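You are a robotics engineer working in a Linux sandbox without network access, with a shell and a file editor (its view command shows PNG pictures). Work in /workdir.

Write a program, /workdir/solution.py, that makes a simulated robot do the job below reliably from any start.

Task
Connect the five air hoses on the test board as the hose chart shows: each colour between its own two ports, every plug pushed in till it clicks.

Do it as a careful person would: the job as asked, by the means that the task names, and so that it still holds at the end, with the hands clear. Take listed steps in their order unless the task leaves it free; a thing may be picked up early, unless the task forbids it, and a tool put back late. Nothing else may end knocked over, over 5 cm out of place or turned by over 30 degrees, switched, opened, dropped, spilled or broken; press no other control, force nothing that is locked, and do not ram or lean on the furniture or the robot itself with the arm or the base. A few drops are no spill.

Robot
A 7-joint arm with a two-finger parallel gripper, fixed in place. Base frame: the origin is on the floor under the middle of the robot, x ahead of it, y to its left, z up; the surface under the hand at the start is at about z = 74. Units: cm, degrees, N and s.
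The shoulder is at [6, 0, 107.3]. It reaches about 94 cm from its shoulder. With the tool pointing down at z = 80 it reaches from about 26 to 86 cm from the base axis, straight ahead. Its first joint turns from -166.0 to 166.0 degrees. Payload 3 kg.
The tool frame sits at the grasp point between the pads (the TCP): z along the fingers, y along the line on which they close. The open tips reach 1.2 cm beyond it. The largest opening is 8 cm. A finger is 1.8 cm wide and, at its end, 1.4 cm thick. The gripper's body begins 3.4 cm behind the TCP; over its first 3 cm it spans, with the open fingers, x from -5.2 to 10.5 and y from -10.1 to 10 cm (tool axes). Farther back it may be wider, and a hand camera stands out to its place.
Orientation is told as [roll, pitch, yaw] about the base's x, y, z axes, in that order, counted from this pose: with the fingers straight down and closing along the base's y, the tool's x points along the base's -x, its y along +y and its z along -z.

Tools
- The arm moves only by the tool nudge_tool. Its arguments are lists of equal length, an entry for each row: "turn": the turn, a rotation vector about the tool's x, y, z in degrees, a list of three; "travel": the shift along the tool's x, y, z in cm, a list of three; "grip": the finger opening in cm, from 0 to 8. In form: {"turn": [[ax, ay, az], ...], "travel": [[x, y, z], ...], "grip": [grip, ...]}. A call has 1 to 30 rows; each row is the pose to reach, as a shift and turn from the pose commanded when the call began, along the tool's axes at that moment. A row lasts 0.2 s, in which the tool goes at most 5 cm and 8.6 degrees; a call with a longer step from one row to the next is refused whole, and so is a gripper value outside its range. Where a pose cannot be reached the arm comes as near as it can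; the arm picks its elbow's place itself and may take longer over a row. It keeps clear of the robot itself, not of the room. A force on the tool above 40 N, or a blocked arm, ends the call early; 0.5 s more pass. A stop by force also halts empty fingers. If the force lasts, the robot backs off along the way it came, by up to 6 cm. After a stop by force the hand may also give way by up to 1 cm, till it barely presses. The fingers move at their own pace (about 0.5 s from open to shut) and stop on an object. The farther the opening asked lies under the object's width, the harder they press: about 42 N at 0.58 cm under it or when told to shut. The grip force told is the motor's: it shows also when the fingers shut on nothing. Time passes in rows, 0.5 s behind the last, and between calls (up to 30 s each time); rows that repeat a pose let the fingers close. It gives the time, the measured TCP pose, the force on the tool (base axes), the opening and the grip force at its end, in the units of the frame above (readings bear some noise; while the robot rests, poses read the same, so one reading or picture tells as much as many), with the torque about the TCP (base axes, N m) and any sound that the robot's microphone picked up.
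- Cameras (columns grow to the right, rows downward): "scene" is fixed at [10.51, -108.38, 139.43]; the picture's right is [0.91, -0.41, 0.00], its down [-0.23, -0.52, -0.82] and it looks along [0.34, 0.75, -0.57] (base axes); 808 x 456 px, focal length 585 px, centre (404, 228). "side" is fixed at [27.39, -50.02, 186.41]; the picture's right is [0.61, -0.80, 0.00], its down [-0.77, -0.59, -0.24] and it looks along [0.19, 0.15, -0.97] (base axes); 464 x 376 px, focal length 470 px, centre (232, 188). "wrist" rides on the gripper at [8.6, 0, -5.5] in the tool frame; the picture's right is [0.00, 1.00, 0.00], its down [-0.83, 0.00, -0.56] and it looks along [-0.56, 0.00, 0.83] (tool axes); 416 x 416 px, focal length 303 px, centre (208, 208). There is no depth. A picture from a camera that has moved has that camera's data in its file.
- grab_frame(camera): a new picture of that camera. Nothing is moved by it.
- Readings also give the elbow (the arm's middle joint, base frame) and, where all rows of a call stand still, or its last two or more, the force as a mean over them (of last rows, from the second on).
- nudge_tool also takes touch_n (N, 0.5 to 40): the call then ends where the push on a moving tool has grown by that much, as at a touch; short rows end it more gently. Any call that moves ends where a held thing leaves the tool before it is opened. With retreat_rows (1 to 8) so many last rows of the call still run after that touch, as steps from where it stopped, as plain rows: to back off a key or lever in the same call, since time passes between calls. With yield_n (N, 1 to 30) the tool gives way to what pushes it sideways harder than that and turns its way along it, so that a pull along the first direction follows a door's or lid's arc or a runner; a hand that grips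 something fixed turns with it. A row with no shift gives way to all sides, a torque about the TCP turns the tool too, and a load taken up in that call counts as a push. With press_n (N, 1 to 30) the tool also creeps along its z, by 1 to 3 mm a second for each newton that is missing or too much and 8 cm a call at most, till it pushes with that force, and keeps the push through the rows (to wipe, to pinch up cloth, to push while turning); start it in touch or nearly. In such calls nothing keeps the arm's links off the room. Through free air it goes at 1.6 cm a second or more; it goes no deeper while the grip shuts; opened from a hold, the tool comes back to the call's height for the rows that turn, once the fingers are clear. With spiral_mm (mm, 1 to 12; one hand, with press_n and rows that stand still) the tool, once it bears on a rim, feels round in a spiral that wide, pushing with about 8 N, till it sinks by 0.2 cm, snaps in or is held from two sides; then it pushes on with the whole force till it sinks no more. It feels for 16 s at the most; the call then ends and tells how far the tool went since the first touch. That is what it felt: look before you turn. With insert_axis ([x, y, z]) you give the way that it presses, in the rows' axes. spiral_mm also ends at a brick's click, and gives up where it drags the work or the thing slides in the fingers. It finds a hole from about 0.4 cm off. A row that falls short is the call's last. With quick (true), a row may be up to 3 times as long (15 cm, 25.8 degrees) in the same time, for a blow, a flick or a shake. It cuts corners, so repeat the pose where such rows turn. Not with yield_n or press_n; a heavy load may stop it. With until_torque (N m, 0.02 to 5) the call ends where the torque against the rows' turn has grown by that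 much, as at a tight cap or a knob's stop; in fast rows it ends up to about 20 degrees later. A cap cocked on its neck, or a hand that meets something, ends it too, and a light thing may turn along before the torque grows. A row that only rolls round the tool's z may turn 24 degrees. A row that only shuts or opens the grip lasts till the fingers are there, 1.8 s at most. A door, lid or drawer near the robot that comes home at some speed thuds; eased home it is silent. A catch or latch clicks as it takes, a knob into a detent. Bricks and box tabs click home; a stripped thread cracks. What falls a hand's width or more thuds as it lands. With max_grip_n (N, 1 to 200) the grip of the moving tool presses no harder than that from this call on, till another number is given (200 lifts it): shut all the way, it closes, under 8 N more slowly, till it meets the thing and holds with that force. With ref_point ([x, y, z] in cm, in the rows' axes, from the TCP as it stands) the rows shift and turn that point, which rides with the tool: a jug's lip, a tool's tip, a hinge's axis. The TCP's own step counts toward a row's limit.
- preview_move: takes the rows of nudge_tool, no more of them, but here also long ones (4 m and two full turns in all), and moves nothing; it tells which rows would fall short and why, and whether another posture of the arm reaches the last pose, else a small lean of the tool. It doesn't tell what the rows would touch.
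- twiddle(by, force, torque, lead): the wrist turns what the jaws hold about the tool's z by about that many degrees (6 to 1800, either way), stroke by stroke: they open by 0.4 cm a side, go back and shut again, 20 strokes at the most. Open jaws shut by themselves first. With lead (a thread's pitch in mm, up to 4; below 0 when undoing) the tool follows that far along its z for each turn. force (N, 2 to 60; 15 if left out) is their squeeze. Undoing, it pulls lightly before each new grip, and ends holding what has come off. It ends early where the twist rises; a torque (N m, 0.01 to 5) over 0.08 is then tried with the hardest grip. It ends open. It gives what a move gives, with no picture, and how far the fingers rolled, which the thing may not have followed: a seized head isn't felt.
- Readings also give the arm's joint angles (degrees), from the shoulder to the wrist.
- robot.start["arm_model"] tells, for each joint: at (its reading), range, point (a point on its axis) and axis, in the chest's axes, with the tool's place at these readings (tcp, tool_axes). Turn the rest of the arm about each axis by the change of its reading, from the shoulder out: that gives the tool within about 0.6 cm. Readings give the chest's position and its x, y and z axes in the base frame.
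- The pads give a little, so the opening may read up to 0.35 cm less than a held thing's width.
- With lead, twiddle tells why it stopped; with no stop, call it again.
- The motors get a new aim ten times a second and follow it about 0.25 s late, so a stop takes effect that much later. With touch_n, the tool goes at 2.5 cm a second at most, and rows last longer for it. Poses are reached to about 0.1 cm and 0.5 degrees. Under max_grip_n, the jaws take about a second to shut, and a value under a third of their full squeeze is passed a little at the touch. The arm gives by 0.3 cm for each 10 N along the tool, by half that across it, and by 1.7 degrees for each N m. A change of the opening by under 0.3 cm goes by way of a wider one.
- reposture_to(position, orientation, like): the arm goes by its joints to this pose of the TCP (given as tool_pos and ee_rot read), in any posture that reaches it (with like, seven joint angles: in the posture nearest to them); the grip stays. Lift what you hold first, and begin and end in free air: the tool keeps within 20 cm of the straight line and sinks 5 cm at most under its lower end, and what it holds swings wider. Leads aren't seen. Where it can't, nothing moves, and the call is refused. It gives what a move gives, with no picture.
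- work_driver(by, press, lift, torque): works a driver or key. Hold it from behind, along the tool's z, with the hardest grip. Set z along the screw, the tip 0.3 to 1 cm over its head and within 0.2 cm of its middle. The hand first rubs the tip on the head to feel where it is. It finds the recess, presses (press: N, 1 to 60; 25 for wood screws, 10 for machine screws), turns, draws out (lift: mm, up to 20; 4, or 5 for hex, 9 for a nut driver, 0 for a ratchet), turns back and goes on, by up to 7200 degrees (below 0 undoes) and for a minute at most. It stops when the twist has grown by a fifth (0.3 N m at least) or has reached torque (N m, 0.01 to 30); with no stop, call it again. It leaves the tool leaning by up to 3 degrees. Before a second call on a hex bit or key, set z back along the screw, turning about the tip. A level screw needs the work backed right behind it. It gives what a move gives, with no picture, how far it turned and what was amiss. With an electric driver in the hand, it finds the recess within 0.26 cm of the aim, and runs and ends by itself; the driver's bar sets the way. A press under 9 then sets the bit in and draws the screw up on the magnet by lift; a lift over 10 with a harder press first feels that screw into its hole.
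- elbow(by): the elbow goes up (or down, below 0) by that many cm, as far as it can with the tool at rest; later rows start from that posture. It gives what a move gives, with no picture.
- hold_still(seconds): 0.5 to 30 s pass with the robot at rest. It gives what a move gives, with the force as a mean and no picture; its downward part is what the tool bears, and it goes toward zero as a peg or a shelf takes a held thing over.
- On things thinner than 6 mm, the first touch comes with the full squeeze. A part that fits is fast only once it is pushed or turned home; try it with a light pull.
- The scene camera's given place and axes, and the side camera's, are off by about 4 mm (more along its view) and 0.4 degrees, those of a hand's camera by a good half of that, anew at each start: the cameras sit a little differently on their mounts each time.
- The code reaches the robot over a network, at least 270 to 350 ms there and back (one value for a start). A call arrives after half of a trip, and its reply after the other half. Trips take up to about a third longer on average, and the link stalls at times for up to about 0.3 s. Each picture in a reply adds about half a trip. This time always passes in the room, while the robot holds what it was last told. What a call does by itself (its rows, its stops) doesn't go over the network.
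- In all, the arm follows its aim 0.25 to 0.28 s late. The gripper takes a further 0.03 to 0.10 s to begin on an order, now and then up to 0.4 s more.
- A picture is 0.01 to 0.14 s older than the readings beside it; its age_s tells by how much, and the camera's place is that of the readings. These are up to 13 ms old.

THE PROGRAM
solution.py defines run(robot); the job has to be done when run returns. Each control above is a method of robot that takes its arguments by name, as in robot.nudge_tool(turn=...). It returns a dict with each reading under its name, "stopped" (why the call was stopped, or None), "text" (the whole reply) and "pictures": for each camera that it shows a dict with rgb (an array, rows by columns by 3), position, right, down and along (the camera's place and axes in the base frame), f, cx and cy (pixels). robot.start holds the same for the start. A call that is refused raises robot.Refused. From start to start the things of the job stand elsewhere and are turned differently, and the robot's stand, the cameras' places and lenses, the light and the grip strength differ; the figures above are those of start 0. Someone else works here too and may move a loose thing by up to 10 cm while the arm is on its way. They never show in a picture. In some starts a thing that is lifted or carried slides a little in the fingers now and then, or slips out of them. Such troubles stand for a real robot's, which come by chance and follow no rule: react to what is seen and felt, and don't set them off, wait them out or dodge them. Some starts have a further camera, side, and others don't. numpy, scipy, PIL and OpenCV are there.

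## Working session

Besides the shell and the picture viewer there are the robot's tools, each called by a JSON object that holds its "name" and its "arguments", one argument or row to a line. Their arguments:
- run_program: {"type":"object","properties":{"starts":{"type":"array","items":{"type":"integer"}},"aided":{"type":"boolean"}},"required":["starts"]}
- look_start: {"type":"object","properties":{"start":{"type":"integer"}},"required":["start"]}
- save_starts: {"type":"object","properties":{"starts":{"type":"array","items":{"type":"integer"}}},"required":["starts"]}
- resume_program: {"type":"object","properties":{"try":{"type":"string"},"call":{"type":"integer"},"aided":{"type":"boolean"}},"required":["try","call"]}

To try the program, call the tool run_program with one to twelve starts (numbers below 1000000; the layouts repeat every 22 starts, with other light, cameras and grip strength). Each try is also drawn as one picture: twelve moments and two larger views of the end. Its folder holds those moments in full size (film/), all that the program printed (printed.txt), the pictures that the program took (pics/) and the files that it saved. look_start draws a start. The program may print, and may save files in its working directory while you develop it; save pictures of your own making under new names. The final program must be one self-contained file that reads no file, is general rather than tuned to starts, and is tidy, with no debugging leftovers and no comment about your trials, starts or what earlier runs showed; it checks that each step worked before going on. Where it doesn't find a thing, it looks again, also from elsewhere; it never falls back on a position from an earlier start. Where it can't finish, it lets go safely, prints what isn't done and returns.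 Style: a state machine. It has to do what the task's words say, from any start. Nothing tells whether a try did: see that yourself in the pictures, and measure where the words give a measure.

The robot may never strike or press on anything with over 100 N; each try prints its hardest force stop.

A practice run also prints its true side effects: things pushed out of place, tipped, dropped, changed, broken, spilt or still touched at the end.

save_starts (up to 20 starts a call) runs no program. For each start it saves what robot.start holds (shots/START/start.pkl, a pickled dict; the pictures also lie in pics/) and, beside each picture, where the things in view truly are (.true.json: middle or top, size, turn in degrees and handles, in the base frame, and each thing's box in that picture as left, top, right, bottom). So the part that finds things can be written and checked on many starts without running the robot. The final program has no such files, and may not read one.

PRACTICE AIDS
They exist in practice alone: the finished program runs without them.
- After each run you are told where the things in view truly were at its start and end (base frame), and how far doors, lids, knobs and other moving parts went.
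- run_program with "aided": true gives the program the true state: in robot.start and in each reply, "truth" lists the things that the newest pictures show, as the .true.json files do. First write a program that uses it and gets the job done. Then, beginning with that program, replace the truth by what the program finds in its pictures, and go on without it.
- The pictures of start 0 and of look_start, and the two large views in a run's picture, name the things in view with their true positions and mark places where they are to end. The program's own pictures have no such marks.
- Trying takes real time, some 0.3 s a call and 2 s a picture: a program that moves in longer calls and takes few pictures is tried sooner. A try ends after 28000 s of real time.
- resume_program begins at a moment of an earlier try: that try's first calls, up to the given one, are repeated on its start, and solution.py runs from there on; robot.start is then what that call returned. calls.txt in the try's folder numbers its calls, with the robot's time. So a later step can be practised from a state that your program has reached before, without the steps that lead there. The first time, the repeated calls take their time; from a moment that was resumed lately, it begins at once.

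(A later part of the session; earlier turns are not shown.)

```bash
cd /workdir/dev; cat p1_geometry.py p2_arm.py
```

```text
"""Connects the five air hoses of the test board as the hose chart shows.

Lengths are in cm and angles in degrees.  Once the board is found, everything
is told in the board's frame: its origin is on the table under the middle of
the plate, x points away from the robot and y toward the AIR manifold.
"""
from collections import Counter
from dataclasses import dataclass, replace
from itertools import cycle, islice, product

import cv2
import numpy as np
from scipy import ndimage
from scipy.optimize import least_squares
from scipy.spatial.transform import Rotation

# ------------------------------------------------------------------ the job


@dataclass(frozen=True)
class Step:
    """One plug to be pushed in.

    The hand leans toward one of the given bearings at the port.  If the hose's other plug
    is still loose, it is laid down toward one of the trails, where it can be picked up.
    """
    colour: str
    port: str
    partner: str  # the port for the hose's other plug
    leans: tuple
    trails: tuple = ()


# The hose chart, in an order that leaves the hand room at every port.
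STEPS = [
    Step("yellow", "PUSHER IN", "PUSH B", (65, 55, 75, 40, 25), (-78, -84, -72, -92)),
    Step("green", "LIFT UP", "LIFT A", (70, 60, 80, 45, 30), (-92, -86, -97, -80)),
    Step("blue", "LIFT P", "AIR 2", (-95, -105, -85, -70), (25, 32, 18, 40, 10)),
    Step("blue", "AIR 2", "LIFT P", (20, 0, 45, 70, 90, -20)),
    Step("green", "LIFT A", "LIFT UP", (0, -10, 10, -25, -40)),
    Step("red", "PUSHER OUT", "PUSH A", (60, 50, 40, 25), (-54, -48, -60, -66, -72)),
    Step("blue", "AIR 1", "PUSH P", (-80, -70, -90, -60), (35, 42, 28, 48, 55, 62)),
    Step("blue", "PUSH P", "AIR 1", (0, -20, -40, 15, -55)),
    Step("red", "PUSH A", "PUSHER OUT", (0, -10, 10, -25, -40)),
    Step("yellow", "PUSH B", "PUSHER IN", (0, -10, 10, -25)),
]
HOSE_COLOURS = ("blue", "green", "yellow", "red")
TABLE_Z = 74.0
PLATE = (10.0, 23.0, 0.6)  # half width, half length, height
PORTS = {  # middle of each port's top
    "AIR 1": (5.0, 18.5, 4.83), "AIR 2": (-4.5, 18.5, 4.83),
    "PUSH P": (5.0, 10.5, 5.23), "PUSH A": (5.0, 6.0, 5.23), "PUSH B": (5.0, 1.5, 5.23),
    "LIFT P": (-4.5, 10.5, 5.23), "LIFT A": (-4.5, 6.0, 5.23),
    "PUSHER OUT": (5.0, -8.3, 5.63), "PUSHER IN": (5.0, -15.7, 5.63),
    "LIFT UP": (-4.5, -9.3, 5.63),
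}
PORTS = {name: np.array(top) for name, top in PORTS.items()}
BLOCKS = [  # x from, x to, y from, y to, height
    (-7.5, 7.5, 17.0, 20.0, 3.3), (-0.7, 0.7, 20.0, 22.0, 2.6),
    (-5.8, -3.2, 1.4, 12.2, 3.8), (3.7, 6.3, -3.1, 12.2, 3.8),
    (-6.1, -2.9, -14.3, -7.7, 4.1), (-5.4, -3.6, -19.0, -14.3, 3.3),
    (3.4, 6.6, -17.3, -6.7, 4.1), (4.1, 5.9, -22.0, -17.3, 3.3),
]
BUTTONS = [(-4.5, 2.7, 4.1), (5.0, -1.8, 4.1)]
CHART_HEIGHT, CHART_SLOPE = 27.0, 2.3
LOOP_HEIGHT = 21.0  # of a connected hose
STUB_HEIGHT = 13.0  # up to here a hose stands stiffly over its port
PORT_RADIUS = 0.8

# A plug, along its axis from the middle of its coloured body.
BODY_HALF, BODY_RADIUS, TIP, FERRULE = 1.2, 0.72, 2.3, 2.1
HOSE_LENGTH, HOSE_RADIUS = 30.6, 0.25
LYING_HEIGHT = 0.65  # of a plug's middle over what it lies on
SEATED_HEIGHT = 1.27  # of a latched plug's middle over its port
LOOSE_HEIGHT = 1.72  # the same, of a plug that only stands on the latch

UP = np.array([0.0, 0.0, 1.0])

# ----------------------------------------------------------------- geometry


def unit(vector):
    vector = np.asarray(vector, float)
    return vector / np.linalg.norm(vector)


def wrap(angle):
    return (angle + 180.0) % 360.0 - 180.0


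def spin(axis, angle):
    """Rotation matrices about x, y or z (0, 1, 2) for one or many angles."""
    angle = np.radians(angle)
    cos, sin = np.cos(angle), np.sin(angle)
    i, j = (axis + 1) % 3, (axis + 2) % 3
    matrix = np.zeros(np.shape(angle) + (3, 3))
    matrix[..., axis, axis] = 1.0
    matrix[..., i, i] = matrix[..., j, j] = cos
    matrix[..., j, i], matrix[..., i, j] = sin, -sin
    return matrix


def heading(yaw):
    return spin(2, yaw)[:, 0]


def at_height(place, height):
    return np.array([place[0], place[1], height], float)


def bearing(vector):
    return float(np.degrees(np.arctan2(vector[1], vector[0])))


@dataclass
class Pose:
    place: np.ndarray
    axes: np.ndarray  # as columns

    def __matmul__(self, other):
        return Pose(self.apply(other.place), self.axes @ other.axes)

    def apply(self, points):
        return np.asarray(points) @ self.axes.T + self.place

    def inverse(self):
        return Pose(-self.place @ self.axes, self.axes.T)

    def shifted(self, shift):
        return Pose(self.place + shift, self.axes)

    def righted(self, share):
        """This pose of the tool, turned by a share of the way to fingers straight down."""
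        turn = Rotation.from_rotvec(share * np.cross(self.axes[:, 2], -UP))
        return Pose(self.place, turn.as_matrix() @ self.axes)

    def step_to(self, other):
        """The shift and the rotation vector to another pose, in this pose's axes."""
        turn = Rotation.from_matrix(self.axes.T @ other.axes).as_rotvec(degrees=True)
        return (other.place - self.place) @ self.axes, turn

    def stepped(self, shift, turn):
        return self @ Pose(shift, Rotation.from_rotvec(turn, degrees=True).as_matrix())

    def distance_to(self, other):
        return tuple(np.linalg.norm(part) for part in self.step_to(other))


def line(*poses):
    """Closely spaced poses along straight legs through the given ones."""
    path = [poses[0]]
    for start, end in zip(poses, poses[1:]):
        shift, turn = start.step_to(end)
        count = int(max(np.linalg.norm(shift) / 1.5, np.linalg.norm(turn) / 4)) + 1
        path += [start.stepped(shift * k / count, turn * k / count) for k in range(1, count + 1)]
    return path


def plug_pose(place, yaw, pitch, roll=0.0):
    """A plug's frame: x toward its tip, which dips by pitch; z toward the hand."""
    return Pose(np.array(place, float), spin(2, yaw) @ spin(1, pitch) @ spin(0, roll))


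def grip_pose(slant, depth=0.96, along=-0.45, skew=0.0):
    """The tool in a plug's frame, with the fingers at slant to the plug's axis."""
    return Pose(np.array([along, 0.0, depth]), spin(1, 90.0 + slant) @ spin(2, 180.0 + skew))


@dataclass
class Seat:
    """How a held plug sits: how much farther ahead than aimed at, how much nearer its ends are."""
    along: float = 0.0
    tip: float = 0.08
    tail: float = 0.0

    def grip(self, aimed):
        pitch = np.degrees(np.arctan2(self.tail - self.tip, TIP + FERRULE))
        middle = (self.tip * FERRULE + self.tail * TIP) / (TIP + FERRULE)
        return plug_pose([self.along, 0.0, middle], 0.0, pitch).inverse() @ aimed


CAMERA_IN_TOOL = Pose(np.array([8.6, 0.0, -5.5]), spin(1, -34.0) @ spin(2, 90.0))


def looking_pose(eye, target, yaw):
    """The tool's pose that puts its camera at eye, facing target, picture's top toward yaw."""
    along = unit(np.subtract(target, eye))
    right = unit(np.cross(along, heading(yaw)))
    camera = Pose(np.array(eye, float), np.column_stack([right, np.cross(along, right), along]))
    return camera @ CAMERA_IN_TOOL.inverse()


# --------------------------------------------------------------- kinematics


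class Kinematics:
    """The seven-joint arm, in the base frame."""

    AXES = (2, 1, 2, 1, 2, 1, 2)
    LINKS = np.array([[0, 0, 0], [0, 0, 0], [0, 0, 31.6], [8.25, 0, 0],
                      [-8.25, 0, 38.4], [0, 0, 0], [-8.8, 0, 0]])
    HAND_LENGTH = 20.7

    def __init__(self, start):
        model = start["arm_model"]
        self.limits = np.array(model["range"], float)
        self.limits[3] = 33.0, 168.0  # from nearly stretched to nearly meeting the base
        self.limits[5, 1] = 140.0  # farther, the hand meets the forearm
        self.shoulder = np.add(start["chest position"], model["point"][1])

    def margin(self, joints):
        return np.minimum(joints - self.limits[:, 0], self.limits[:, 1] - joints).min(-1)

    def chain(self, joints):
        """For rows of joint angles: the tool's places and axes, the joints' places and axes."""
        place, axes = np.tile(self.shoulder, (len(joints), 1)), np.eye(3)
        points, directions = [], []
        for axis, link, angle in zip(self.AXES, self.LINKS, joints.T):
            place = place + axes @ link
            axes = axes @ spin(axis, angle)
            points.append(place)
            directions.append(axes[..., axis])
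        tool = place + axes[..., 2] * self.HAND_LENGTH
        return tool, axes, np.stack(points, 1), np.stack(directions, 1)

    def bulges(self, joints):
        """The middles of balls that cover the arm from the elbow to the wrist."""
        _, _, points, directions = self.chain(joints)
        elbow, wrist, roll = points[:, 3], points[:, 4], points[:, 6]
        hinge, forearm, side, hand = np.moveaxis(directions[:, 3:], 1, 0)
        return np.stack([elbow + 5 * hinge, elbow - 5 * hinge, wrist - 22 * forearm,
                         wrist - 11 * forearm + 4 * side, wrist + side, wrist + 7.5 * side,
                         roll - 3 * hand, roll + 2 * hand], 1)

    def postures(self, pose):
        """Postures that reach a pose, solved for a range of angles of the last joint."""
        upper, fore = self.LINKS[2] + self.LINKS[3], self.LINKS[4]
        q7 = np.arange(self.limits[6, 0] + 2, self.limits[6, 1], 5.0)
        axes6 = pose.axes @ spin(2, -q7)
        reach = pose.place - axes6 @ (self.LINKS[6] + UP * self.HAND_LENGTH) - self.shoulder
        with np.errstate(invalid="ignore"):
            bend = np.arccos(((reach ** 2).sum(1) - upper @ upper - fore @ fore)
                             / (2 * np.linalg.norm(upper) * np.linalg.norm(fore)))
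            q4 = np.degrees(bend + np.arctan2(upper[0], upper[2]) - np.arctan2(fore[0], fore[2]))
            in4 = spin(1, -q4) @ upper + fore
            in6 = np.einsum("nij,ni->nj", axes6, reach)
            roll = np.degrees(np.arcsin(-in6[:, 1] / in4[:, 0]))
        found = []
        for q5 in (roll, 180.0 - roll):
            q6 = np.degrees(np.arctan2(in4[:, 0] * np.cos(np.radians(q5)), in4[:, 2])
                            - np.arctan2(in6[:, 0], in6[:, 2]))
            axes3 = axes6 @ spin(1, -q6) @ spin(2, -q5) @ spin(1, -q4)
            for sign in (1, -1):
                q1 = np.degrees(np.arctan2(sign * axes3[:, 1, 2], sign * axes3[:, 0, 2]))
                q2 = np.degrees(sign * np.arccos(np.clip(axes3[:, 2, 2], -1, 1)))
                q3 = np.degrees(np.arctan2(sign * axes3[:, 2, 1], -sign * axes3[:, 2, 0]))
                found.append(np.column_stack([q1, q2, q3, q4, wrap(q5), wrap(q6), q7]))
        found = np.vstack(found)
        found = found[np.isfinite(found).all(1)]
        return found[self.margin(found) > 1]

    def track(self, joints, path):
        """The postures that the arm's controller goes through along a path, for rows of
        starting postures, and for each the least room that its joints have on the way."""
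        history, room = [], self.margin(joints)
        for pose in path:
            before = joints
            for _ in range(2):
                place, axes, points, directions = self.chain(joints)
                turn = Rotation.from_matrix(pose.axes @ axes.swapaxes(1, 2)).as_rotvec()
                error = np.hstack([(pose.place - place) / 50, turn])
                rates = np.concatenate([np.cross(directions, place[:, None] - points) / 50,
                                        directions], 2)
                weights = np.linalg.solve(rates.swapaxes(1, 2) @ rates + 1e-4 * np.eye(6),
                                          error[..., None])
                joints = joints + np.degrees(rates @ weights)[..., 0]
            haste = abs(joints - before).max(1)
            room = np.minimum.reduce([room, self.margin(joints), 2 * (25 - haste),
                                      30 - 1000 * abs(error).max(1)])
            history.append(joints)
        return np.array(history), room


# ---------------------------------------------------------------- the robot

FINGERS_DOWN = np.diag([-1.0, 1.0, -1.0])


class Setback(Exception):
    """A step did not work out; the state machine decides how to go on."""


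@dataclass
class View:
    """A picture with the pose of its camera (x right, y down, z along the view)."""
    rgb: np.ndarray
    camera: Pose
    focal: float
    middle: np.ndarray

    @classmethod
    def of(cls, picture):
        axes = np.column_stack([picture["right"], picture["down"], picture["along"]])
        camera = Pose(np.array(picture["position"], float), Rotation.from_matrix(axes).as_matrix())
        return cls(np.asarray(picture["rgb"]), camera, picture["f"],
                   np.array([picture["cx"], picture["cy"]]) - 0.5)

    def project(self, points):
        seen = self.camera.inverse().apply(points)
        return seen[..., :2] / np.maximum(seen[..., 2:], 1e-3) * self.focal + self.middle

    def sample(self, image, points, outside=0):
        """What an image of this view holds at a two-dimensional array of points."""
        pixels = np.clip(self.project(points), -9, 9999).astype(np.float32)
        return cv2.remap(image, pixels[..., 0], pixels[..., 1], cv2.INTER_LINEAR,
                         borderValue=[outside] * 3)

    def ray(self, pixel):
        return self.camera.axes @ np.append((pixel - self.middle) / self.focal, 1.0)

    def on_level(self, pixel, height):
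        ray = self.ray(pixel)
        return self.camera.place + ray * (height - self.camera.place[2]) / ray[2]


class Arm:
    """Moves the tool through poses of the board's frame and keeps the last readings."""

    def __init__(self, robot):
        self.robot = robot
        self.reply = robot.start
        self.kinematics = Kinematics(robot.start)
        self.board = Pose(np.zeros(3), np.eye(3))  # in the base frame
        self.mount = Pose(np.zeros(3), np.eye(3))  # the hand camera, seen from its given pose
        self.opening = float(np.clip(self.reply["gripper_width"], 0, 8))
        self.aim = self.pose
        self.pops = 0

    def set_board(self, board):
        self.aim = board.inverse() @ self.board @ self.aim
        self.board = board

    @property
    def pose(self):
        axes = Rotation.from_euler("xyz", self.reply["ee_rot"], degrees=True).as_matrix()
        return self.board.inverse() @ Pose(np.array(self.reply["tool_pos"]), axes @ FINGERS_DOWN)

    @property
    def joints(self):
        return np.array(self.reply["joint angles"])

    @property
    def width(self):
        return self.reply["gripper_width"]

    @property
    def force(self):
        return np.array(self.reply.get("mean force", self.reply["ft_force"])) @ self.board.axes

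    def heard(self, sound):
        return any(row.startswith("heard") and sound in row
                   for row in self.reply["text"].splitlines())

    def look(self, camera="wrist"):
        view = View.of(self.robot.grab_frame(camera=camera)["pictures"][camera])
        pose = self.board.inverse() @ view.camera
        return replace(view, camera=pose @ self.mount if camera == "wrist" else pose)

    def rows(self, poses, opening=None, **options):
        """One call of nudge_tool; tells whether it ran to its end."""
        if opening is not None:
            self.opening = opening
        steps = [self.aim.step_to(pose) for pose in poses]
        self.reply = self.robot.nudge_tool(
            turn=[turn.tolist() for _, turn in steps], travel=[shift.tolist() for shift, _ in steps],
            grip=[self.opening] * len(poses), **options)
        self.pops += self.heard("pop")
        off, askew = self.pose.distance_to(poses[-1])
        done = not self.reply["stopped"] and off < 1.8 and askew < 4.0
        deflected = done and "press_n" not in options and np.linalg.norm(self.force) > 2.5
        self.aim = poses[-1] if deflected else self.pose
        return done

    def follow(self, path, speed=4.2, opening=None, rest=0, **options):
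        """Goes along closely spaced poses at speed (cm a row), easing in and out."""
        path = line(self.aim, path[0]) + path[1:]
        rate = min(7.5, 2.5 * speed)
        legs = [max(far / speed, turn / rate, 1e-6) for far, turn in
                (a.distance_to(b) for a, b in zip(path, path[1:]))]
        marks = np.concatenate([[0], np.cumsum(legs)])
        paces = np.ones(int(marks[-1]) + 2)
        paces[[0, -1]] = 0.5
        poses = []
        for at in np.interp(np.cumsum(paces) / paces.sum() * marks[-1], marks, range(len(path))):
            k = min(int(at), len(path) - 2)
            shift, turn = path[k].step_to(path[k + 1])
            poses.append(path[k].stepped(shift * (at - k), turn * (at - k)))
        poses += [path[-1]] * rest
        return all(self.rows(poses[first:first + 30], opening, **options)
                   for first in range(0, len(poses) - 1, 29))

    def go(self, path, speed=4.2, **options):
        """As follow, for a way that has to be free."""
        if not self.follow(path if isinstance(path, list) else [path], speed, **options):
            raise Setback("the arm stopped short: %s" % (self.reply["stopped"] or "out of reach"))

    def set_opening(self, opening):
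        self.rows([self.aim] * 3, opening)

    def wait(self, seconds):
        self.reply = self.robot.hold_still(seconds=seconds)

    def reposture(self, joints, splits=2):
        """Swings to a posture, in parts if need be; tells whether it got there."""
        (place,), (axes,), _, _ = self.kinematics.chain(joints[None])
        angles = Rotation.from_matrix(axes @ FINGERS_DOWN).as_euler("xyz", degrees=True)
        try:
            self.reply = self.robot.reposture_to(
                position=place.tolist(), orientation=angles.tolist(), like=joints.tolist())
        except self.robot.Refused:
            return splits > 0 and all(self.reposture(part, splits - 1)
                                      for part in ((self.joints + joints) / 2, joints))
        self.pops += self.heard("pop")
        self.aim = self.pose
        if self.reply["stopped"]:
            raise Setback("the arm stopped short: %s" % self.reply["stopped"])
        return True
```

```bash
cd /workdir/dev; cat p5_room.py p6_plan.py
```

```text
# ------------------------------------------------- what the hand must not hit

ARM_RADIUS = 6.2


def box_points(xs, ys, zs, spacing=1.0):
    """Points all over the faces of a box."""
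    marks = [np.linspace(low, high, int(np.ceil((high - low) / spacing)) + 1)
             for low, high in (xs, ys, zs)]
    points = box_corners(*marks)
    return points[((points == points.min(0)) | (points == points.max(0))).any(1)]


def hand_points():
    """Points on the hand and the wrist, without the fingers, in the tool's frame."""
    camera = Pose(np.array([9.5, 0.0, -6.8]), CAMERA_IN_TOOL.axes)
    barrel = [radius * heading(angle) + UP * z for angle in range(0, 360, 20)
              for radius, z in ((4.5, -10.5), (4.5, -13), (5, -16), (5.5, -20), (5.5, -26))]
    return np.vstack([
        box_points((-2.1, 2.1), (-10.1, 10.1), (-9.0, -3.4), 1.1),
        box_points((-3.2, 3.2), (-5.0, 5.0), (-10.0, -5.5), 1.3),
        box_points((-5.2, -2.1), (-2.5, 2.5), (-9.0, -4.6), 1.3),
        box_points((3.2, 8.5), (-0.6, 0.6), (-10.5, -7.5), 1.2),
        camera.apply(box_points(*[(-1.2, 1.2)] * 3, 0.8)),
        box_points((-2.5, 2.5), (-8.8, 8.8), (-13.5, -11.0), 2.5), barrel])


def finger_points(opening):
    """Points on the fingers, in the tool's frame."""
    points = box_points((-0.9, 0.9), (0.0, 1.4), (-3.4, 1.2), 0.6)
    points[:, 1] = opening / 2 + points[:, 1] * (1 + ramp(points[:, 2], -0.9, -3.4))
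    return np.vstack([points, points * [1, -1, 1]])


class Room:
    """Maps of the table top: how high things stand, and where hoses lie."""

    CELL = 0.25
    XS, YS = np.arange(-32, 64, CELL), np.arange(-68, 68, CELL)
    GROUND = level_grid(XS, YS, 0.2)
    HAND = hand_points()

    def __init__(self):
        x, y = self.GROUND[..., 0], self.GROUND[..., 1]
        self.board = PLATE[2] * self.within(-PLATE[0], PLATE[0], -PLATE[1], PLATE[1], 0.15)
        for *sides, height in BLOCKS:
            self.board = np.maximum(self.board, height * self.within(*sides, 0.5))
        for top in PORTS.values():
            self.board = np.maximum(self.board, top[2] * self.around(top, PORT_RADIUS + 0.1))
        for top in BUTTONS:
            self.board = np.maximum(self.board, (top[2] + 0.3) * self.around(top, 1.2))
        self.beyond = (x > 22) | (abs(y) > 58)
        self.bare = np.zeros(x.shape, bool)  # where the table has been seen
        self.covered = np.zeros(x.shape, bool)  # where only something else has
        self.tall = np.zeros(x.shape, bool)
        self.ceiling = np.full(x.shape, CHART_HEIGHT)  # of the tall things
        self.supply = np.zeros(x.shape, bool)  # the black supply hose
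        self.hoses = {colour: np.zeros(x.shape, bool) for colour in HOSE_COLOURS}
        self.set_standing([])

    def within(self, x0, x1, y0, y1, border=0.0):
        return np.outer((self.YS >= y0 - border) & (self.YS <= y1 + border),
                        (self.XS >= x0 - border) & (self.XS <= x1 + border))

    def around(self, place, radius):
        return np.hypot(self.XS - place[0], self.YS[:, None] - place[1]) <= radius

    def widened(self, cells, border):
        return cv2.distanceTransform(np.uint8(~cells), cv2.DIST_L2, 5) * self.CELL <= border

    def at(self, grid, points):
        cells = np.rint((np.asarray(points)[..., :2] - [self.XS[0], self.YS[0]]) / self.CELL)
        cells = np.clip(cells.astype(int), 0, [len(self.XS) - 1, len(self.YS) - 1])
        return grid[cells[..., 1], cells[..., 0]]

    def set_standing(self, ports):
        """Takes in which ports hold a plug, and works out the heights that go with that."""
        self.standing = list(ports)
        self.hanging = {step.colour for step in STEPS  # the hoses with just one end plugged in
                        if step.port in ports and step.partner not in ports}
        self.heights = np.maximum(self.board, self.ceiling * self.widened(self.tall, 1.0))
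        self.heights = np.maximum(self.heights, 0.9 * self.widened(self.supply, 0.3))
        hoses, loops = np.zeros((2,) + self.board.shape)
        for step in STEPS:
            if step.port in ports:
                top, other = PORTS[step.port], PORTS[step.partner]
                ferrule = top[2] + SEATED_HEIGHT + FERRULE + 0.3
                self.heights = np.maximum(self.heights, ferrule * self.around(top, 1.3))
                hoses = np.maximum(hoses, STUB_HEIGHT * self.around(top, 2.0))
                loops = np.maximum(loops, LOOP_HEIGHT * self.around(top, 12.0))
                if step.partner in ports:
                    arch = self.around(0.7 * top + 0.3 * other, 3.5)
                    hoses = np.maximum(hoses, (STUB_HEIGHT + 2) * arch)
        self.arm_floor = self.ball_floor(np.maximum(self.heights, hoses), ARM_RADIUS)
        self.travel_heights = np.maximum(self.ball_floor(self.heights, 4.0), loops + 3)

    def ball_floor(self, heights, radius):
        """How low the middle of a ball can sink at each place."""
        cells = round(1 / self.CELL)
        coarse = ndimage.maximum_filter(heights, cells)[cells // 2::cells, cells // 2::cells]
        squares = (np.mgrid[-8:9, -8:9] ** 2).sum(0)
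        ball = np.sqrt(np.maximum(radius ** 2 - squares, 0))
        return np.kron(ndimage.grey_dilation(coarse, footprint=ball > 0, structure=ball),
                       np.ones((cells, cells)))

    def bulky(self, cells):
        """The cells that belong to patches wider than hoses."""
        return self.widened(~self.widened(~cells, 1.6), 2.4) & cells

    def take_in(self, sightings):
        """Marks the chart and other tall things: there, no sighting shows the table."""
        bare, covered = np.zeros_like(self.bare), np.zeros_like(self.bare)
        for sighting in sightings:
            seen = sighting.view.sample(sighting.open, self.GROUND) > 0.9
            table = sighting.view.sample(sighting.maps["table"], self.GROUND) > 0.5
            bare |= seen & table
            covered |= self.bulky(seen & ~table)
        self.bare = bare | (self.bare & ~covered)
        self.covered = (self.covered | covered) & ~self.bare
        black = [sighting.view.sample(sighting.maps["black"] * sighting.open, self.GROUND) > 0.5
                 for sighting in sightings]
        supply = np.any(black + [self.supply], 0) & ~self.bare & self.within(-6, 22, 22, 56)
        labels, _ = ndimage.label(self.widened(supply, 0.3))
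        self.supply = supply & (np.bincount(labels.ravel())[labels] * self.CELL ** 2 > 8)
        self.tall = (self.bulky(~self.bare) & self.beyond
                     | self.bulky(self.covered) & ~self.within(-32, 22, -48, 48)
                     & self.within(-12, 64, -68, 68))
        labels, count = ndimage.label(self.bulky(self.covered & self.within(22, 64, -48, 48)))
        if count:
            self.mark_chart(labels == np.bincount(labels[labels > 0]).argmax())
        self.set_standing(self.standing)

    def mark_chart(self, cells):
        """Marks the chart, whose face leans back from the long edge that is nearest the board."""
        hull = cv2.convexHull(np.argwhere(cells)[:, ::-1].astype(np.int32))
        chart = cv2.fillConvexPoly(np.zeros(cells.shape, np.uint8), hull, 1) > 0
        self.tall |= chart
        edge = self.GROUND[cells & self.widened(~cells, 0.3)]

        def edge_length(yaw):
            depths = edge @ heading(yaw)
            return (depths < depths.min() + 0.8).sum() * self.CELL

        yaw = max(range(-35, 36), key=edge_length)
        depth = self.GROUND @ heading(yaw) - (edge @ heading(yaw)).min()
        sloped = self.widened(chart, 2.0) & (edge_length(yaw) > 25)
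        self.ceiling = np.where(sloped, np.clip(CHART_SLOPE * (depth + 1), 0, CHART_HEIGHT),
                                CHART_HEIGHT)

    def blank_out(self, sighting):
        """Hides the seated plugs in a sighting, and the tall things: the chart shows hoses too."""
        view, (height, width) = sighting.view, sighting.open.shape
        pixels = level_grid(np.arange(width) - view.middle[0], np.arange(height) - view.middle[1],
                            view.focal)
        rays = pixels / view.focal @ view.camera.axes.T
        ground = view.camera.place + rays * view.camera.place[2] / np.maximum(-rays[..., 2:], 0.05)
        sighting.open *= self.at(self.widened(~self.tall, 1.0), ground)
        for port in self.standing:
            plug = PORTS[port] + box_corners((-0.7, 0.7), (-0.7, 0.7), (0.0, 2.6))
            if (view.camera.inverse().apply(plug)[:, 2] > 1).all():
                sighting.hide(view.project(plug), 2)

    def note_hoses(self, sightings):
        """Marks where hoses lie, as far as the sightings show the table top."""
        for colour in HOSE_COLOURS:
            shown, seen = np.zeros((2,) + self.bare.shape)
            for sighting in sightings:
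                visible = sighting.view.sample(sighting.open, self.GROUND) > 0.9
                shown += visible & (sighting.view.sample(sighting.maps[colour], self.GROUND) > 0.3)
                seen += visible
            self.hoses[colour] = np.where(seen > 0, shown > 0.55 * seen, self.hoses[colour])

    def hose_near(self, guess):
        """The piece of hose that lies about as guessed, or None."""
        points = self.GROUND[self.hoses[guess.colour] & self.around(guess.place, 1.9)]
        if len(points) < 10:
            return None
        middle = points.mean(0)
        _, spread, axes = np.linalg.svd((points - middle) / np.sqrt(len(points)), False)
        along = axes[0] * np.sign(axes[0] @ guess.axis)
        if spread[0] < 0.6 or spread[1] > 0.3 or along @ guess.axis < 0.75:
            return None
        place = middle + along * ((guess.place - middle) @ along)
        return replace(guess, place=at_height(place, HOSE_RADIUS), yaw=bearing(along), pitch=0.0)

    def trace(self, plug):
        """The pieces of hose that lie on the table behind a plug."""
        pieces, last = [], plug
        for lead in np.arange(4.0, HOSE_LENGTH + 1, 1.5):
            gap = lead - last.lead
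            guess = replace(last, place=last.place - gap * heading(last.yaw), pitch=0.0, lead=lead)
            piece = self.hose_near(guess) if gap < 7.5 else None
            if piece:
                pieces.append(piece)
                last = piece
        return pieces

    def clearance(self, path, opening, heights=None):
        """The least height of the hand and of its fingers over anything, along a path."""
        heights = self.heights if heights is None else heights
        gaps = []
        for points, spare in ((self.HAND, 0.4), (finger_points(opening), 0.0)):
            points = np.array([pose.apply(points) for pose in path])
            gaps.append((points[..., 2] - self.at(heights, points)).min() - spare)
        return min(gaps)

    def arches(self, loose):
        """The cells over which hoses hang from their ports down to their loose plugs."""
        cells = np.zeros(self.bare.shape, np.uint8)
        for step, plug in product(STEPS, loose):
            if (plug.colour == step.colour and step.port in self.standing
                    and step.partner not in self.standing):
                ends = np.array([PORTS[step.port], plug.place - 6 * heading(plug.yaw), plug.place])
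                corners = np.rint((ends - self.GROUND[0, 0])[:, :2] / self.CELL).astype(np.int32)
                cv2.polylines(cells, [corners], False, 1, round(3.0 / self.CELL))
        return cells

    def clutter(self, plug, others):
        """Heights of the loose plugs, and of the hoses, around a plug or a piece of hose."""
        offset = self.GROUND - plug.place
        own = ((abs(offset @ heading(plug.yaw + 90)) < 1.15)
               & (abs(offset @ heading(plug.yaw)) < 4.5))
        hoses = 2 * HOSE_RADIUS * self.supply
        for colour, cells in self.hoses.items():
            hangs = colour != plug.colour and colour in self.hanging
            hoses = np.maximum(hoses, (3.0 if hangs else 2 * HOSE_RADIUS)
                               * (cells & ~own if colour == plug.colour else cells))
        if plug.lying_hose:
            hoses = np.maximum(hoses, 3.0 * self.arches(others))
        plugs = np.zeros(own.shape, bool)
        for other in others:
            if np.linalg.norm(other.place - plug.place) > 1.1:
                for along in (-0.7, 0.0, 0.7):
                    plugs |= self.around(other.place + along * other.axis, 0.85)
        return 1.3 * plugs, hoses

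    def arm_clearance(self, bulges):
        """The least height of the arm over anything, from the balls that cover it."""
        return (bulges[..., 2] - self.at(self.arm_floor, bulges)).min(-1)


# ----------------------------------------------------------------- planning

TRAVEL_HEIGHT = 36.0
CARRY_HEIGHT = 43.0  # a hose hangs clear of the board from here
HOVER = TIP + 0.5  # a held plug's middle over its port, before the push
TRAIL_LENGTH = 26.5  # from a port to where the loose end of its hose comes to rest
MAST = np.array([-16.0, 16.0])  # in the base frame: the pole on the robot's stand
WIDE, NARROW = 3.2, 2.3  # openings around a plug
ENOUGH_ROOM, AMPLE_ROOM = 4.0, 14.0  # degrees that each joint keeps from its ends
GRIPS_TO_PUSH = [grip_pose(46, 0.75), grip_pose(42), grip_pose(38, 0.75), grip_pose(46),
                 grip_pose(50), grip_pose(55)]
GRIPS_TO_SHIFT = [grip_pose(45), grip_pose(60), grip_pose(75, 0.9), grip_pose(90, 0.75, 0.0),
                  grip_pose(105, 0.9, 0.0), grip_pose(90, 0.75, 0.0, 180)]
GRIPS_ON_HOSE = [grip_pose(90, 1.1, 0.0, skew + turn)
                 for skew in (0, -28, 28, -52, 52) for turn in (0, 180)]


def sweep(keys, grip):
    """The tool's way while a held plug goes through keys of x, y, z, yaw, pitch and roll."""
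    keys = np.array(keys, float)
    path = [plug_pose(keys[0, :3], *keys[0, 3:]) @ grip]
    for start, end in zip(keys, keys[1:]):
        change = end - start
        count = int(max(np.linalg.norm(change[:3]) / 1.5, np.linalg.norm(change[3:]) / 4)) + 1
        for key in start + np.outer(np.arange(1, count + 1) / count, change):
            path.append(plug_pose(key[:3], *key[3:]) @ grip)
    return path


@dataclass
class Grasp:
    """A way to hold a plug."""
    plug: Plug
    roll: float
    grip: Pose
    opening: float
    sink: float = 0.0  # how far the hand may press a raised plug down before the fingers shut
    pinches: bool = False  # whether the fingers would catch another hose too
    cost: float = 0.0

    @property
    def key(self):
        return [*self.plug.place, self.plug.yaw, self.plug.pitch, self.roll]

    @property
    def frame(self):
        return plug_pose(self.plug.place, *self.key[3:])

    @property
    def pose(self):
        return (self.frame @ self.grip).shifted(-self.sink * UP)

    @property
    def hover(self):
        """Where the hand takes its last look: straight back from the plug, or straight up."""
        back = self.frame.axes[:, 2] if self.plug.pitch < 45 else -self.pose.axes[:, 2]
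        return self.pose.shifted(5.5 * back)
< truncated lines 299-497 >
... end[:2] - anchor[:2]
        (first, last), (far, near) = map(bearing, offsets), map(np.linalg.norm, offsets)
        scale = 1 - grasp.plug.lead / HOSE_LENGTH
        lifted = start + [*(6 * UP - heading(first) * np.clip(far - 22 * scale, 0, 4)), 0, 3, 0]
        before = end + [*(5 * UP - heading(last) * np.clip(near - 22, 0, 4)), 0, 0, 0]
        arcs = [((0.25, 18 * scale, max(summit - 4, lifted[2] - 2)), (0.55, swing * scale, summit),
                 (0.8, (swing * scale + near) / 2, summit - 1))
                for swing, summit in ((10, 19), (7, 20), (14, 17), (18, 15))]
        if high:
            arcs = [[(share, radius * scale, 10 + rise * scale)
                     for share, radius, rise in ((0.1, 14, 10), (0.5, 4, 17), (0.9, 14, 10))]]
        for arc in arcs:
            keys = [start, lifted]
            for share, radius, height in arc:
                key = start + share * (end - start)
                key[:3] = at_height(anchor + min(radius, max(far, near))
                                    * heading(first + share * (last - first)), height)
                key[4] = start[4] + share ** 0.6 * (end[4] - start[4])
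                keys.append(key)
            path = sweep(keys + [before, end], grasp.grip)
            if self.room.clearance(path[4:-3], 1.3) > 0.3:
                return path
        return None

    def ways_across(self, step, grasp):
        """Ways to bring the loose end of a hose, whose other end is plugged in, over its port."""
        top = PORTS[step.port]
        for lean in self.leans_at(step, grasp.grip):
            before = [*(top + 2.5 * heading(lean) + UP * (HOVER + 1.5)), lean, 90, 0]
            path = self.way_round(step, grasp, before)
            if path:
                over = [*(top + UP * (HOVER + 1.0)), lean, 90, 0]
                yield path + sweep([before, over, [*(top + UP * HOVER), lean, 90, 0]], grasp.grip)

    def approach(self, grasps, ways_on):
        """The best approach to one of some grasps, of those after which the arm can go on."""
        best = None
        for grasp in grasps:
            if best and best.cost < grasp.cost - AMPLE_ROOM + 8:
                break
            joints = self.postures(grasp.pose)
            merit = np.full(len(joints), -np.inf)
            for rank, way in zip(range(6 if len(joints) else 0), ways_on(grasp)):
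                room = np.minimum(self.follow_up(way, joints)[0], AMPLE_ROOM)
                merit = np.maximum(merit, np.where(room > ENOUGH_ROOM, room - rank, -np.inf))
                if merit.max() >= AMPLE_ROOM - rank - 1:
                    break
            joints, merit = joints[np.isfinite(merit)], merit[np.isfinite(merit)]
            for rank, legs in enumerate(self.ways_down(grasp) if len(joints) else ()):
                way = line(grasp.pose, grasp.hover) + legs[1][::-1] + legs[0][::-1]
                room, tops = self.follow_up(way, joints)
                room_down, ends = self.follow_up(way[::-1], tops)
                room = np.minimum.reduce([room, room_down, 24 - abs(ends - joints).max(1)])
                costs = grasp.cost + rank / 2 + self.effort(tops) / 2 - np.minimum(merit, room)
                k = np.where(room > ENOUGH_ROOM, costs, np.inf).argmin()
                if room[k] > ENOUGH_ROOM and (best is None or costs[k] < best.cost):
                    best = Approach(grasp, legs, tops[k], costs[k])
                if room[k] >= merit.max() - 2:
                    break
        return best

    def grasps_for(self, step, plug):
        """The grasps of a plug with which it can be pushed into a step's port."""
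        grips = [grip for grip in GRIPS_TO_PUSH
                 if next(self.leans_at(step, grip), None) in step.leans]
        return self.grasps(plug, grips or GRIPS_TO_PUSH[:3])

    def tethered(self, step):
        return step.partner in self.room.standing

    def ways_on(self, step, grasp):
        return self.ways_across(step, grasp) if self.tethered(step) else self.ways_up(grasp)

    def fetch(self, step, plug):
        """The best approach to a plug that is to go into a step's port, or None."""
        return self.approach(self.grasps_for(step, plug)[:8],
                             lambda grasp: self.ways_on(step, grasp))

    def risk(self, step, rest):
        """How likely the second plug of a step's hose is out of reach if it lands about a rest."""
        second = next(other for other in STEPS if other.port == step.partner)
        top, standing = PORTS[step.port], self.room.standing
        self.room.set_standing(standing + [step.port])
        away = rest.place - top
        landings = [replace(rest, place=top + spin(2, swing) @ away, yaw=rest.yaw + turn)
                    for swing, turn in ((0, 0), (-7, -7), (7, 7), (0, -15), (0, 15))]
        plans = [self.fetch(second, landing) for landing in landings]
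        self.room.set_standing(standing)
        return np.average([0.4 * plan.grasp.pinches if plan else 1.0 for plan in plans],
                          weights=(2, 1, 1, 1, 1))

    def crowd(self, rest):
        """How much lies around a place where a plug is to come to rest."""
        plugs, hoses = self.room.clutter(rest, self.loose)
        heights = np.maximum(plugs, 0.25 * (hoses > 0))
        crowd = sum(heights[self.room.around(rest.place, radius)].max() for radius in (2, 3.5, 5))
        for other in self.loose:
            if other.colour != rest.colour and other.colour in self.room.hanging:
                one, two = (plug.place - np.outer(range(0, 12, 2), heading(plug.yaw))
                            for plug in (rest, other))
                crowd += 4 * ramp(np.linalg.norm(one[:, None] - two, axis=-1).min(), 8, 1)
        return crowd

    def lays(self, step, grip, trail):
        """Ways down to a port on which the hanging end of the hose lands toward a bearing."""
        top = PORTS[step.port]
        for lean in self.leans_at(step, grip):
            roll = wrap(trail + 180 - lean)
            for far, pitch in ((22, 60), (18, 60), (18, 72), (14, 72)):
                touch = top + (far + 8) * heading(trail)
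                if abs(roll) > 95 or self.room.tall[self.room.around(touch, 3)].any():
                    continue
                keys = [[*at_height(top + away * heading(trail), height), trail + 180, dip, roll]
                        for away, height, dip in (
                            (far, CARRY_HEIGHT, pitch), (far, 28, pitch), (9, 17, 80),
                            (0, top[2] + HOVER + 3, 90), (0, top[2] + HOVER, 90))]
                path = sweep(keys, grip)
                if self.room.clearance(path[:-3], 1.3) > 0.3:
                    place = top + TRAIL_LENGTH * heading(trail - 0.27 * roll)
                    yield path, Plug(step.colour, at_height(place, 0.9), trail + 0.25 * roll, 12)

    def way_to_lay(self, step, grip):
        """The way down to a port after which the hose's loose end can best be picked up.

        Returns the way and the loose plug as it should come to rest, or None.
        """
        options = []
        for rank, trail in enumerate(step.trails or (-100, -65, 50, 25)):
            for path, rest in self.lays(step, grip, trail):
                if self.postures_for(path):
                    options.append((rank + 3 * self.crowd(rest), path, rest))
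                    break
        best, least = None, np.inf
        for cost, path, rest in sorted(options, key=lambda option: option[0]):
            if cost < least:
                cost += 18 * self.risk(step, rest)
            if cost < least:
                best, least = (path, rest), cost
        return best

    def rests(self, step):
        """Places on the table from which a plug can be fetched for a step, best first."""
        if self.tethered(step):
            anchor = PORTS[step.partner]
            yaws = ((50, 35, 65, 20, 80, 0, -20) if anchor[1] > 3
                    else (-95, -80, -110, -65, -50, -30, -10))
            options = [(anchor + 25.5 * heading(yaw), yaw) for yaw in yaws]
        else:
            options = [((x, 40), yaw)
                       for x, yaw in ((12, 100), (15, 95), (9, 105), (18, 90), (21, 85))]
        rests = [Plug(step.colour, at_height(place, LYING_HEIGHT), yaw, 0)
                 for place, yaw in options]
        costs = {}
        for rank, rest in enumerate(rests):
            if self.fetch(step, rest):  # a plug seldom comes to lie just as it was meant to
                risk = sum(not self.fetch(step, replace(rest, yaw=rest.yaw + turn))
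                           for turn in (-20, 20))
                costs[rank] = rank + 3 * self.crowd(rest) + 6 * risk
        return [rests[rank] for rank in sorted(costs, key=costs.get)] or rests

    def heights_around(self, step, place):
        """The heights of all things, with the loose plugs but the one at a place."""
        plugs, _ = self.room.clutter(Plug(step.colour, place, 0, 0), self.loose)
        return np.maximum(self.room.heights, plugs)

    def ways_aside(self, step, grasp, rests):
        """Ways to bring the loose end of a hose that is plugged in to one of the rests."""
        heights, lead = self.heights_around(step, grasp.plug.place), grasp.plug.lead
        now = bearing(grasp.plug.place - PORTS[step.partner])
        far = [rest for rest in rests[:2] if abs(wrap(now - rest.yaw)) > 50]
        for rest, high in [(rest, True) for rest in far] + [(rest, False) for rest in rests]:
            place = rest.place + (0.5 + 0.35 * lead) * UP - 0.85 * lead * heading(rest.yaw)
            path = self.way_round(step, grasp, [*place, rest.yaw, 5 + min(lead, 10), 0], high)
            if path and self.room.clearance(path[-1:], WIDE, heights) > 0:
                yield path

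    def ways_to_lie(self, step, grasp, rests):
        """Ways to put a hanging hose down, so that one of its plugs comes to one of the rests."""
        heights, lead = self.heights_around(step, grasp.plug.place), grasp.plug.lead
        ends = (0, lead), (180, HOSE_LENGTH + 2 * FERRULE - lead)
        for rest, (turn, near) in product(rests, ends):
            if near <= 22:
                keys = [[*at_height(rest.place + along * heading(rest.yaw), height),
                         rest.yaw + turn, 0, 0]
                        for along, height in ((-24, CARRY_HEIGHT), (-24, 26 - near / 3),
                                              (1 - 0.6 * near, 7), (-near, 1.2))]
                path = sweep(keys, grasp.grip)
                if self.room.clearance(path, WIDE, heights) > 0.3:
                    yield path

    def way_to_table(self):
        """The shortest way on which the hand, turned as it is, gets down to the bare table."""
        here = self.arm.aim
        spots = sorted(product((14, 18, 22), range(-32, 37, 8)),
                       key=lambda spot: np.linalg.norm(here.place[:2] - spot))
        for spot in spots:
            over = Pose(at_height(spot, here.place[2] + 3), here.axes)
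            low = over.shifted(UP * (0.5 - self.room.clearance([over], WIDE)))
            path = line(here, over, low)
            if (low.place[2] < 4 and self.room.clearance(path[2:], WIDE) > 0
                    and self.room_from_here(path) > 1):
                return path
        return None

    def ways_off(self, step, grasp, rests):
        """Ways on from a grasp that only serves to move the hose to a better place."""
        if self.tethered(step):
            return self.ways_aside(step, grasp, rests)
        ways = self.ways_to_lie(step, grasp, rests)
        return self.ways_up(grasp) if any(map(self.postures_for, ways)) else ()

    def grasps_to_shift(self, plug):
        if plug.lead and not plug.lying_hose:
            return self.grasps(plug, [grip_pose(np.clip(steep - plug.pitch, 40, 140), 0.2, 0.0, turn)
                                      for steep in (100, 75, 125) for turn in (0, 180)])
        return self.grasps(plug, GRIPS_ON_HOSE if plug.lead else GRIPS_TO_SHIFT)

    def way_up(self, height):
        """From where the hand is up to a height, as straight as the arm can follow."""
        here = self.arm.aim
        lifted = here.shifted(UP * np.clip(height - here.place[2], 0, 8))
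        ways = [line(here, lifted, Pose(at_height(top.place, max(height, here.place[2])), top.axes))
                for top in self.tops_over(lifted)] or [line(here, lifted)]
        return max(ways, key=lambda way: min(self.room_from_here(way), ENOUGH_ROOM))

    def ways_out(self, pose):
        """Ways from between the ports back along the fingers, then up into free space."""
        for back, rise, share in ((11, 3, 0), (8, 5, 0), (6, 3, 0), (8, 3, 0.3), (6, 2, 0.5),
                                  (4, 1, 0), (4, 2, 0.5), (2.5, 2, 0.5), (0, 3, 0)):
            clear = pose.righted(share).shifted(-back * pose.axes[:, 2] + rise * UP)
            for top in self.tops_over(clear):
                path = line(pose, clear, top)
                if self.room.clearance(path[3:], NARROW + 0.3) > 0.3:
                    yield path

    def way_out(self):
        """The way into free space that the arm can best follow as it stands."""
        here, options = self.arm.aim, []
        if here.place[2] > 24 and self.room.clearance([here], 8.0, self.room.travel_heights) > 1:
            return [here, here]
        for path in self.ways_out(here):
            room = self.room_from_here(path)
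            if room > ENOUGH_ROOM:
                return path
            options.append((room, -len(options), path))
        return max(options)[2] if options else line(here, here.shifted(UP * 25))

    def ways_to_unhook(self):
        """Short ways on which a hose that pulls at the hand goes slack and may slide off it."""
        here, pull = self.arm.aim, unit(self.arm.force)
        slack = here.shifted(3 * pull)
        back = bearing(np.cross(here.axes[:, 1], UP))
        back += 180 * (heading(back) @ here.axes[:, 2] > 0)
        first = bearing(pull + 0.4 * heading(back))
        for yaw in (first, back, back + 90, back - 90, back + 180):
            paths = (line(here, slack, slack.righted(share).shifted(far * heading(yaw)))
                     for far, share in ((7, 0.5), (5, 1.0), (3, 1.0)))
            yield from islice((path for path in paths if self.room.clearance(path, 8.0) > 0
                               and self.room_from_here(path) > 1), 1)

    def way_to_press(self, step):
        """The way down to a plug that stands loosely in its port, or None."""
        standing, middle = self.room.standing, PORTS[step.port] + UP * LOOSE_HEIGHT
        self.room.set_standing([port for port in standing if port != step.port])
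        ways = (path[::-1] for grip in GRIPS_TO_PUSH for lean in self.leans_at(step, grip)
                for path in islice(self.ways_out(plug_pose(middle, lean, 90) @ grip), 4))
        way = next(filter(self.postures_for, ways), None)
        self.room.set_standing(standing)
        return way
```

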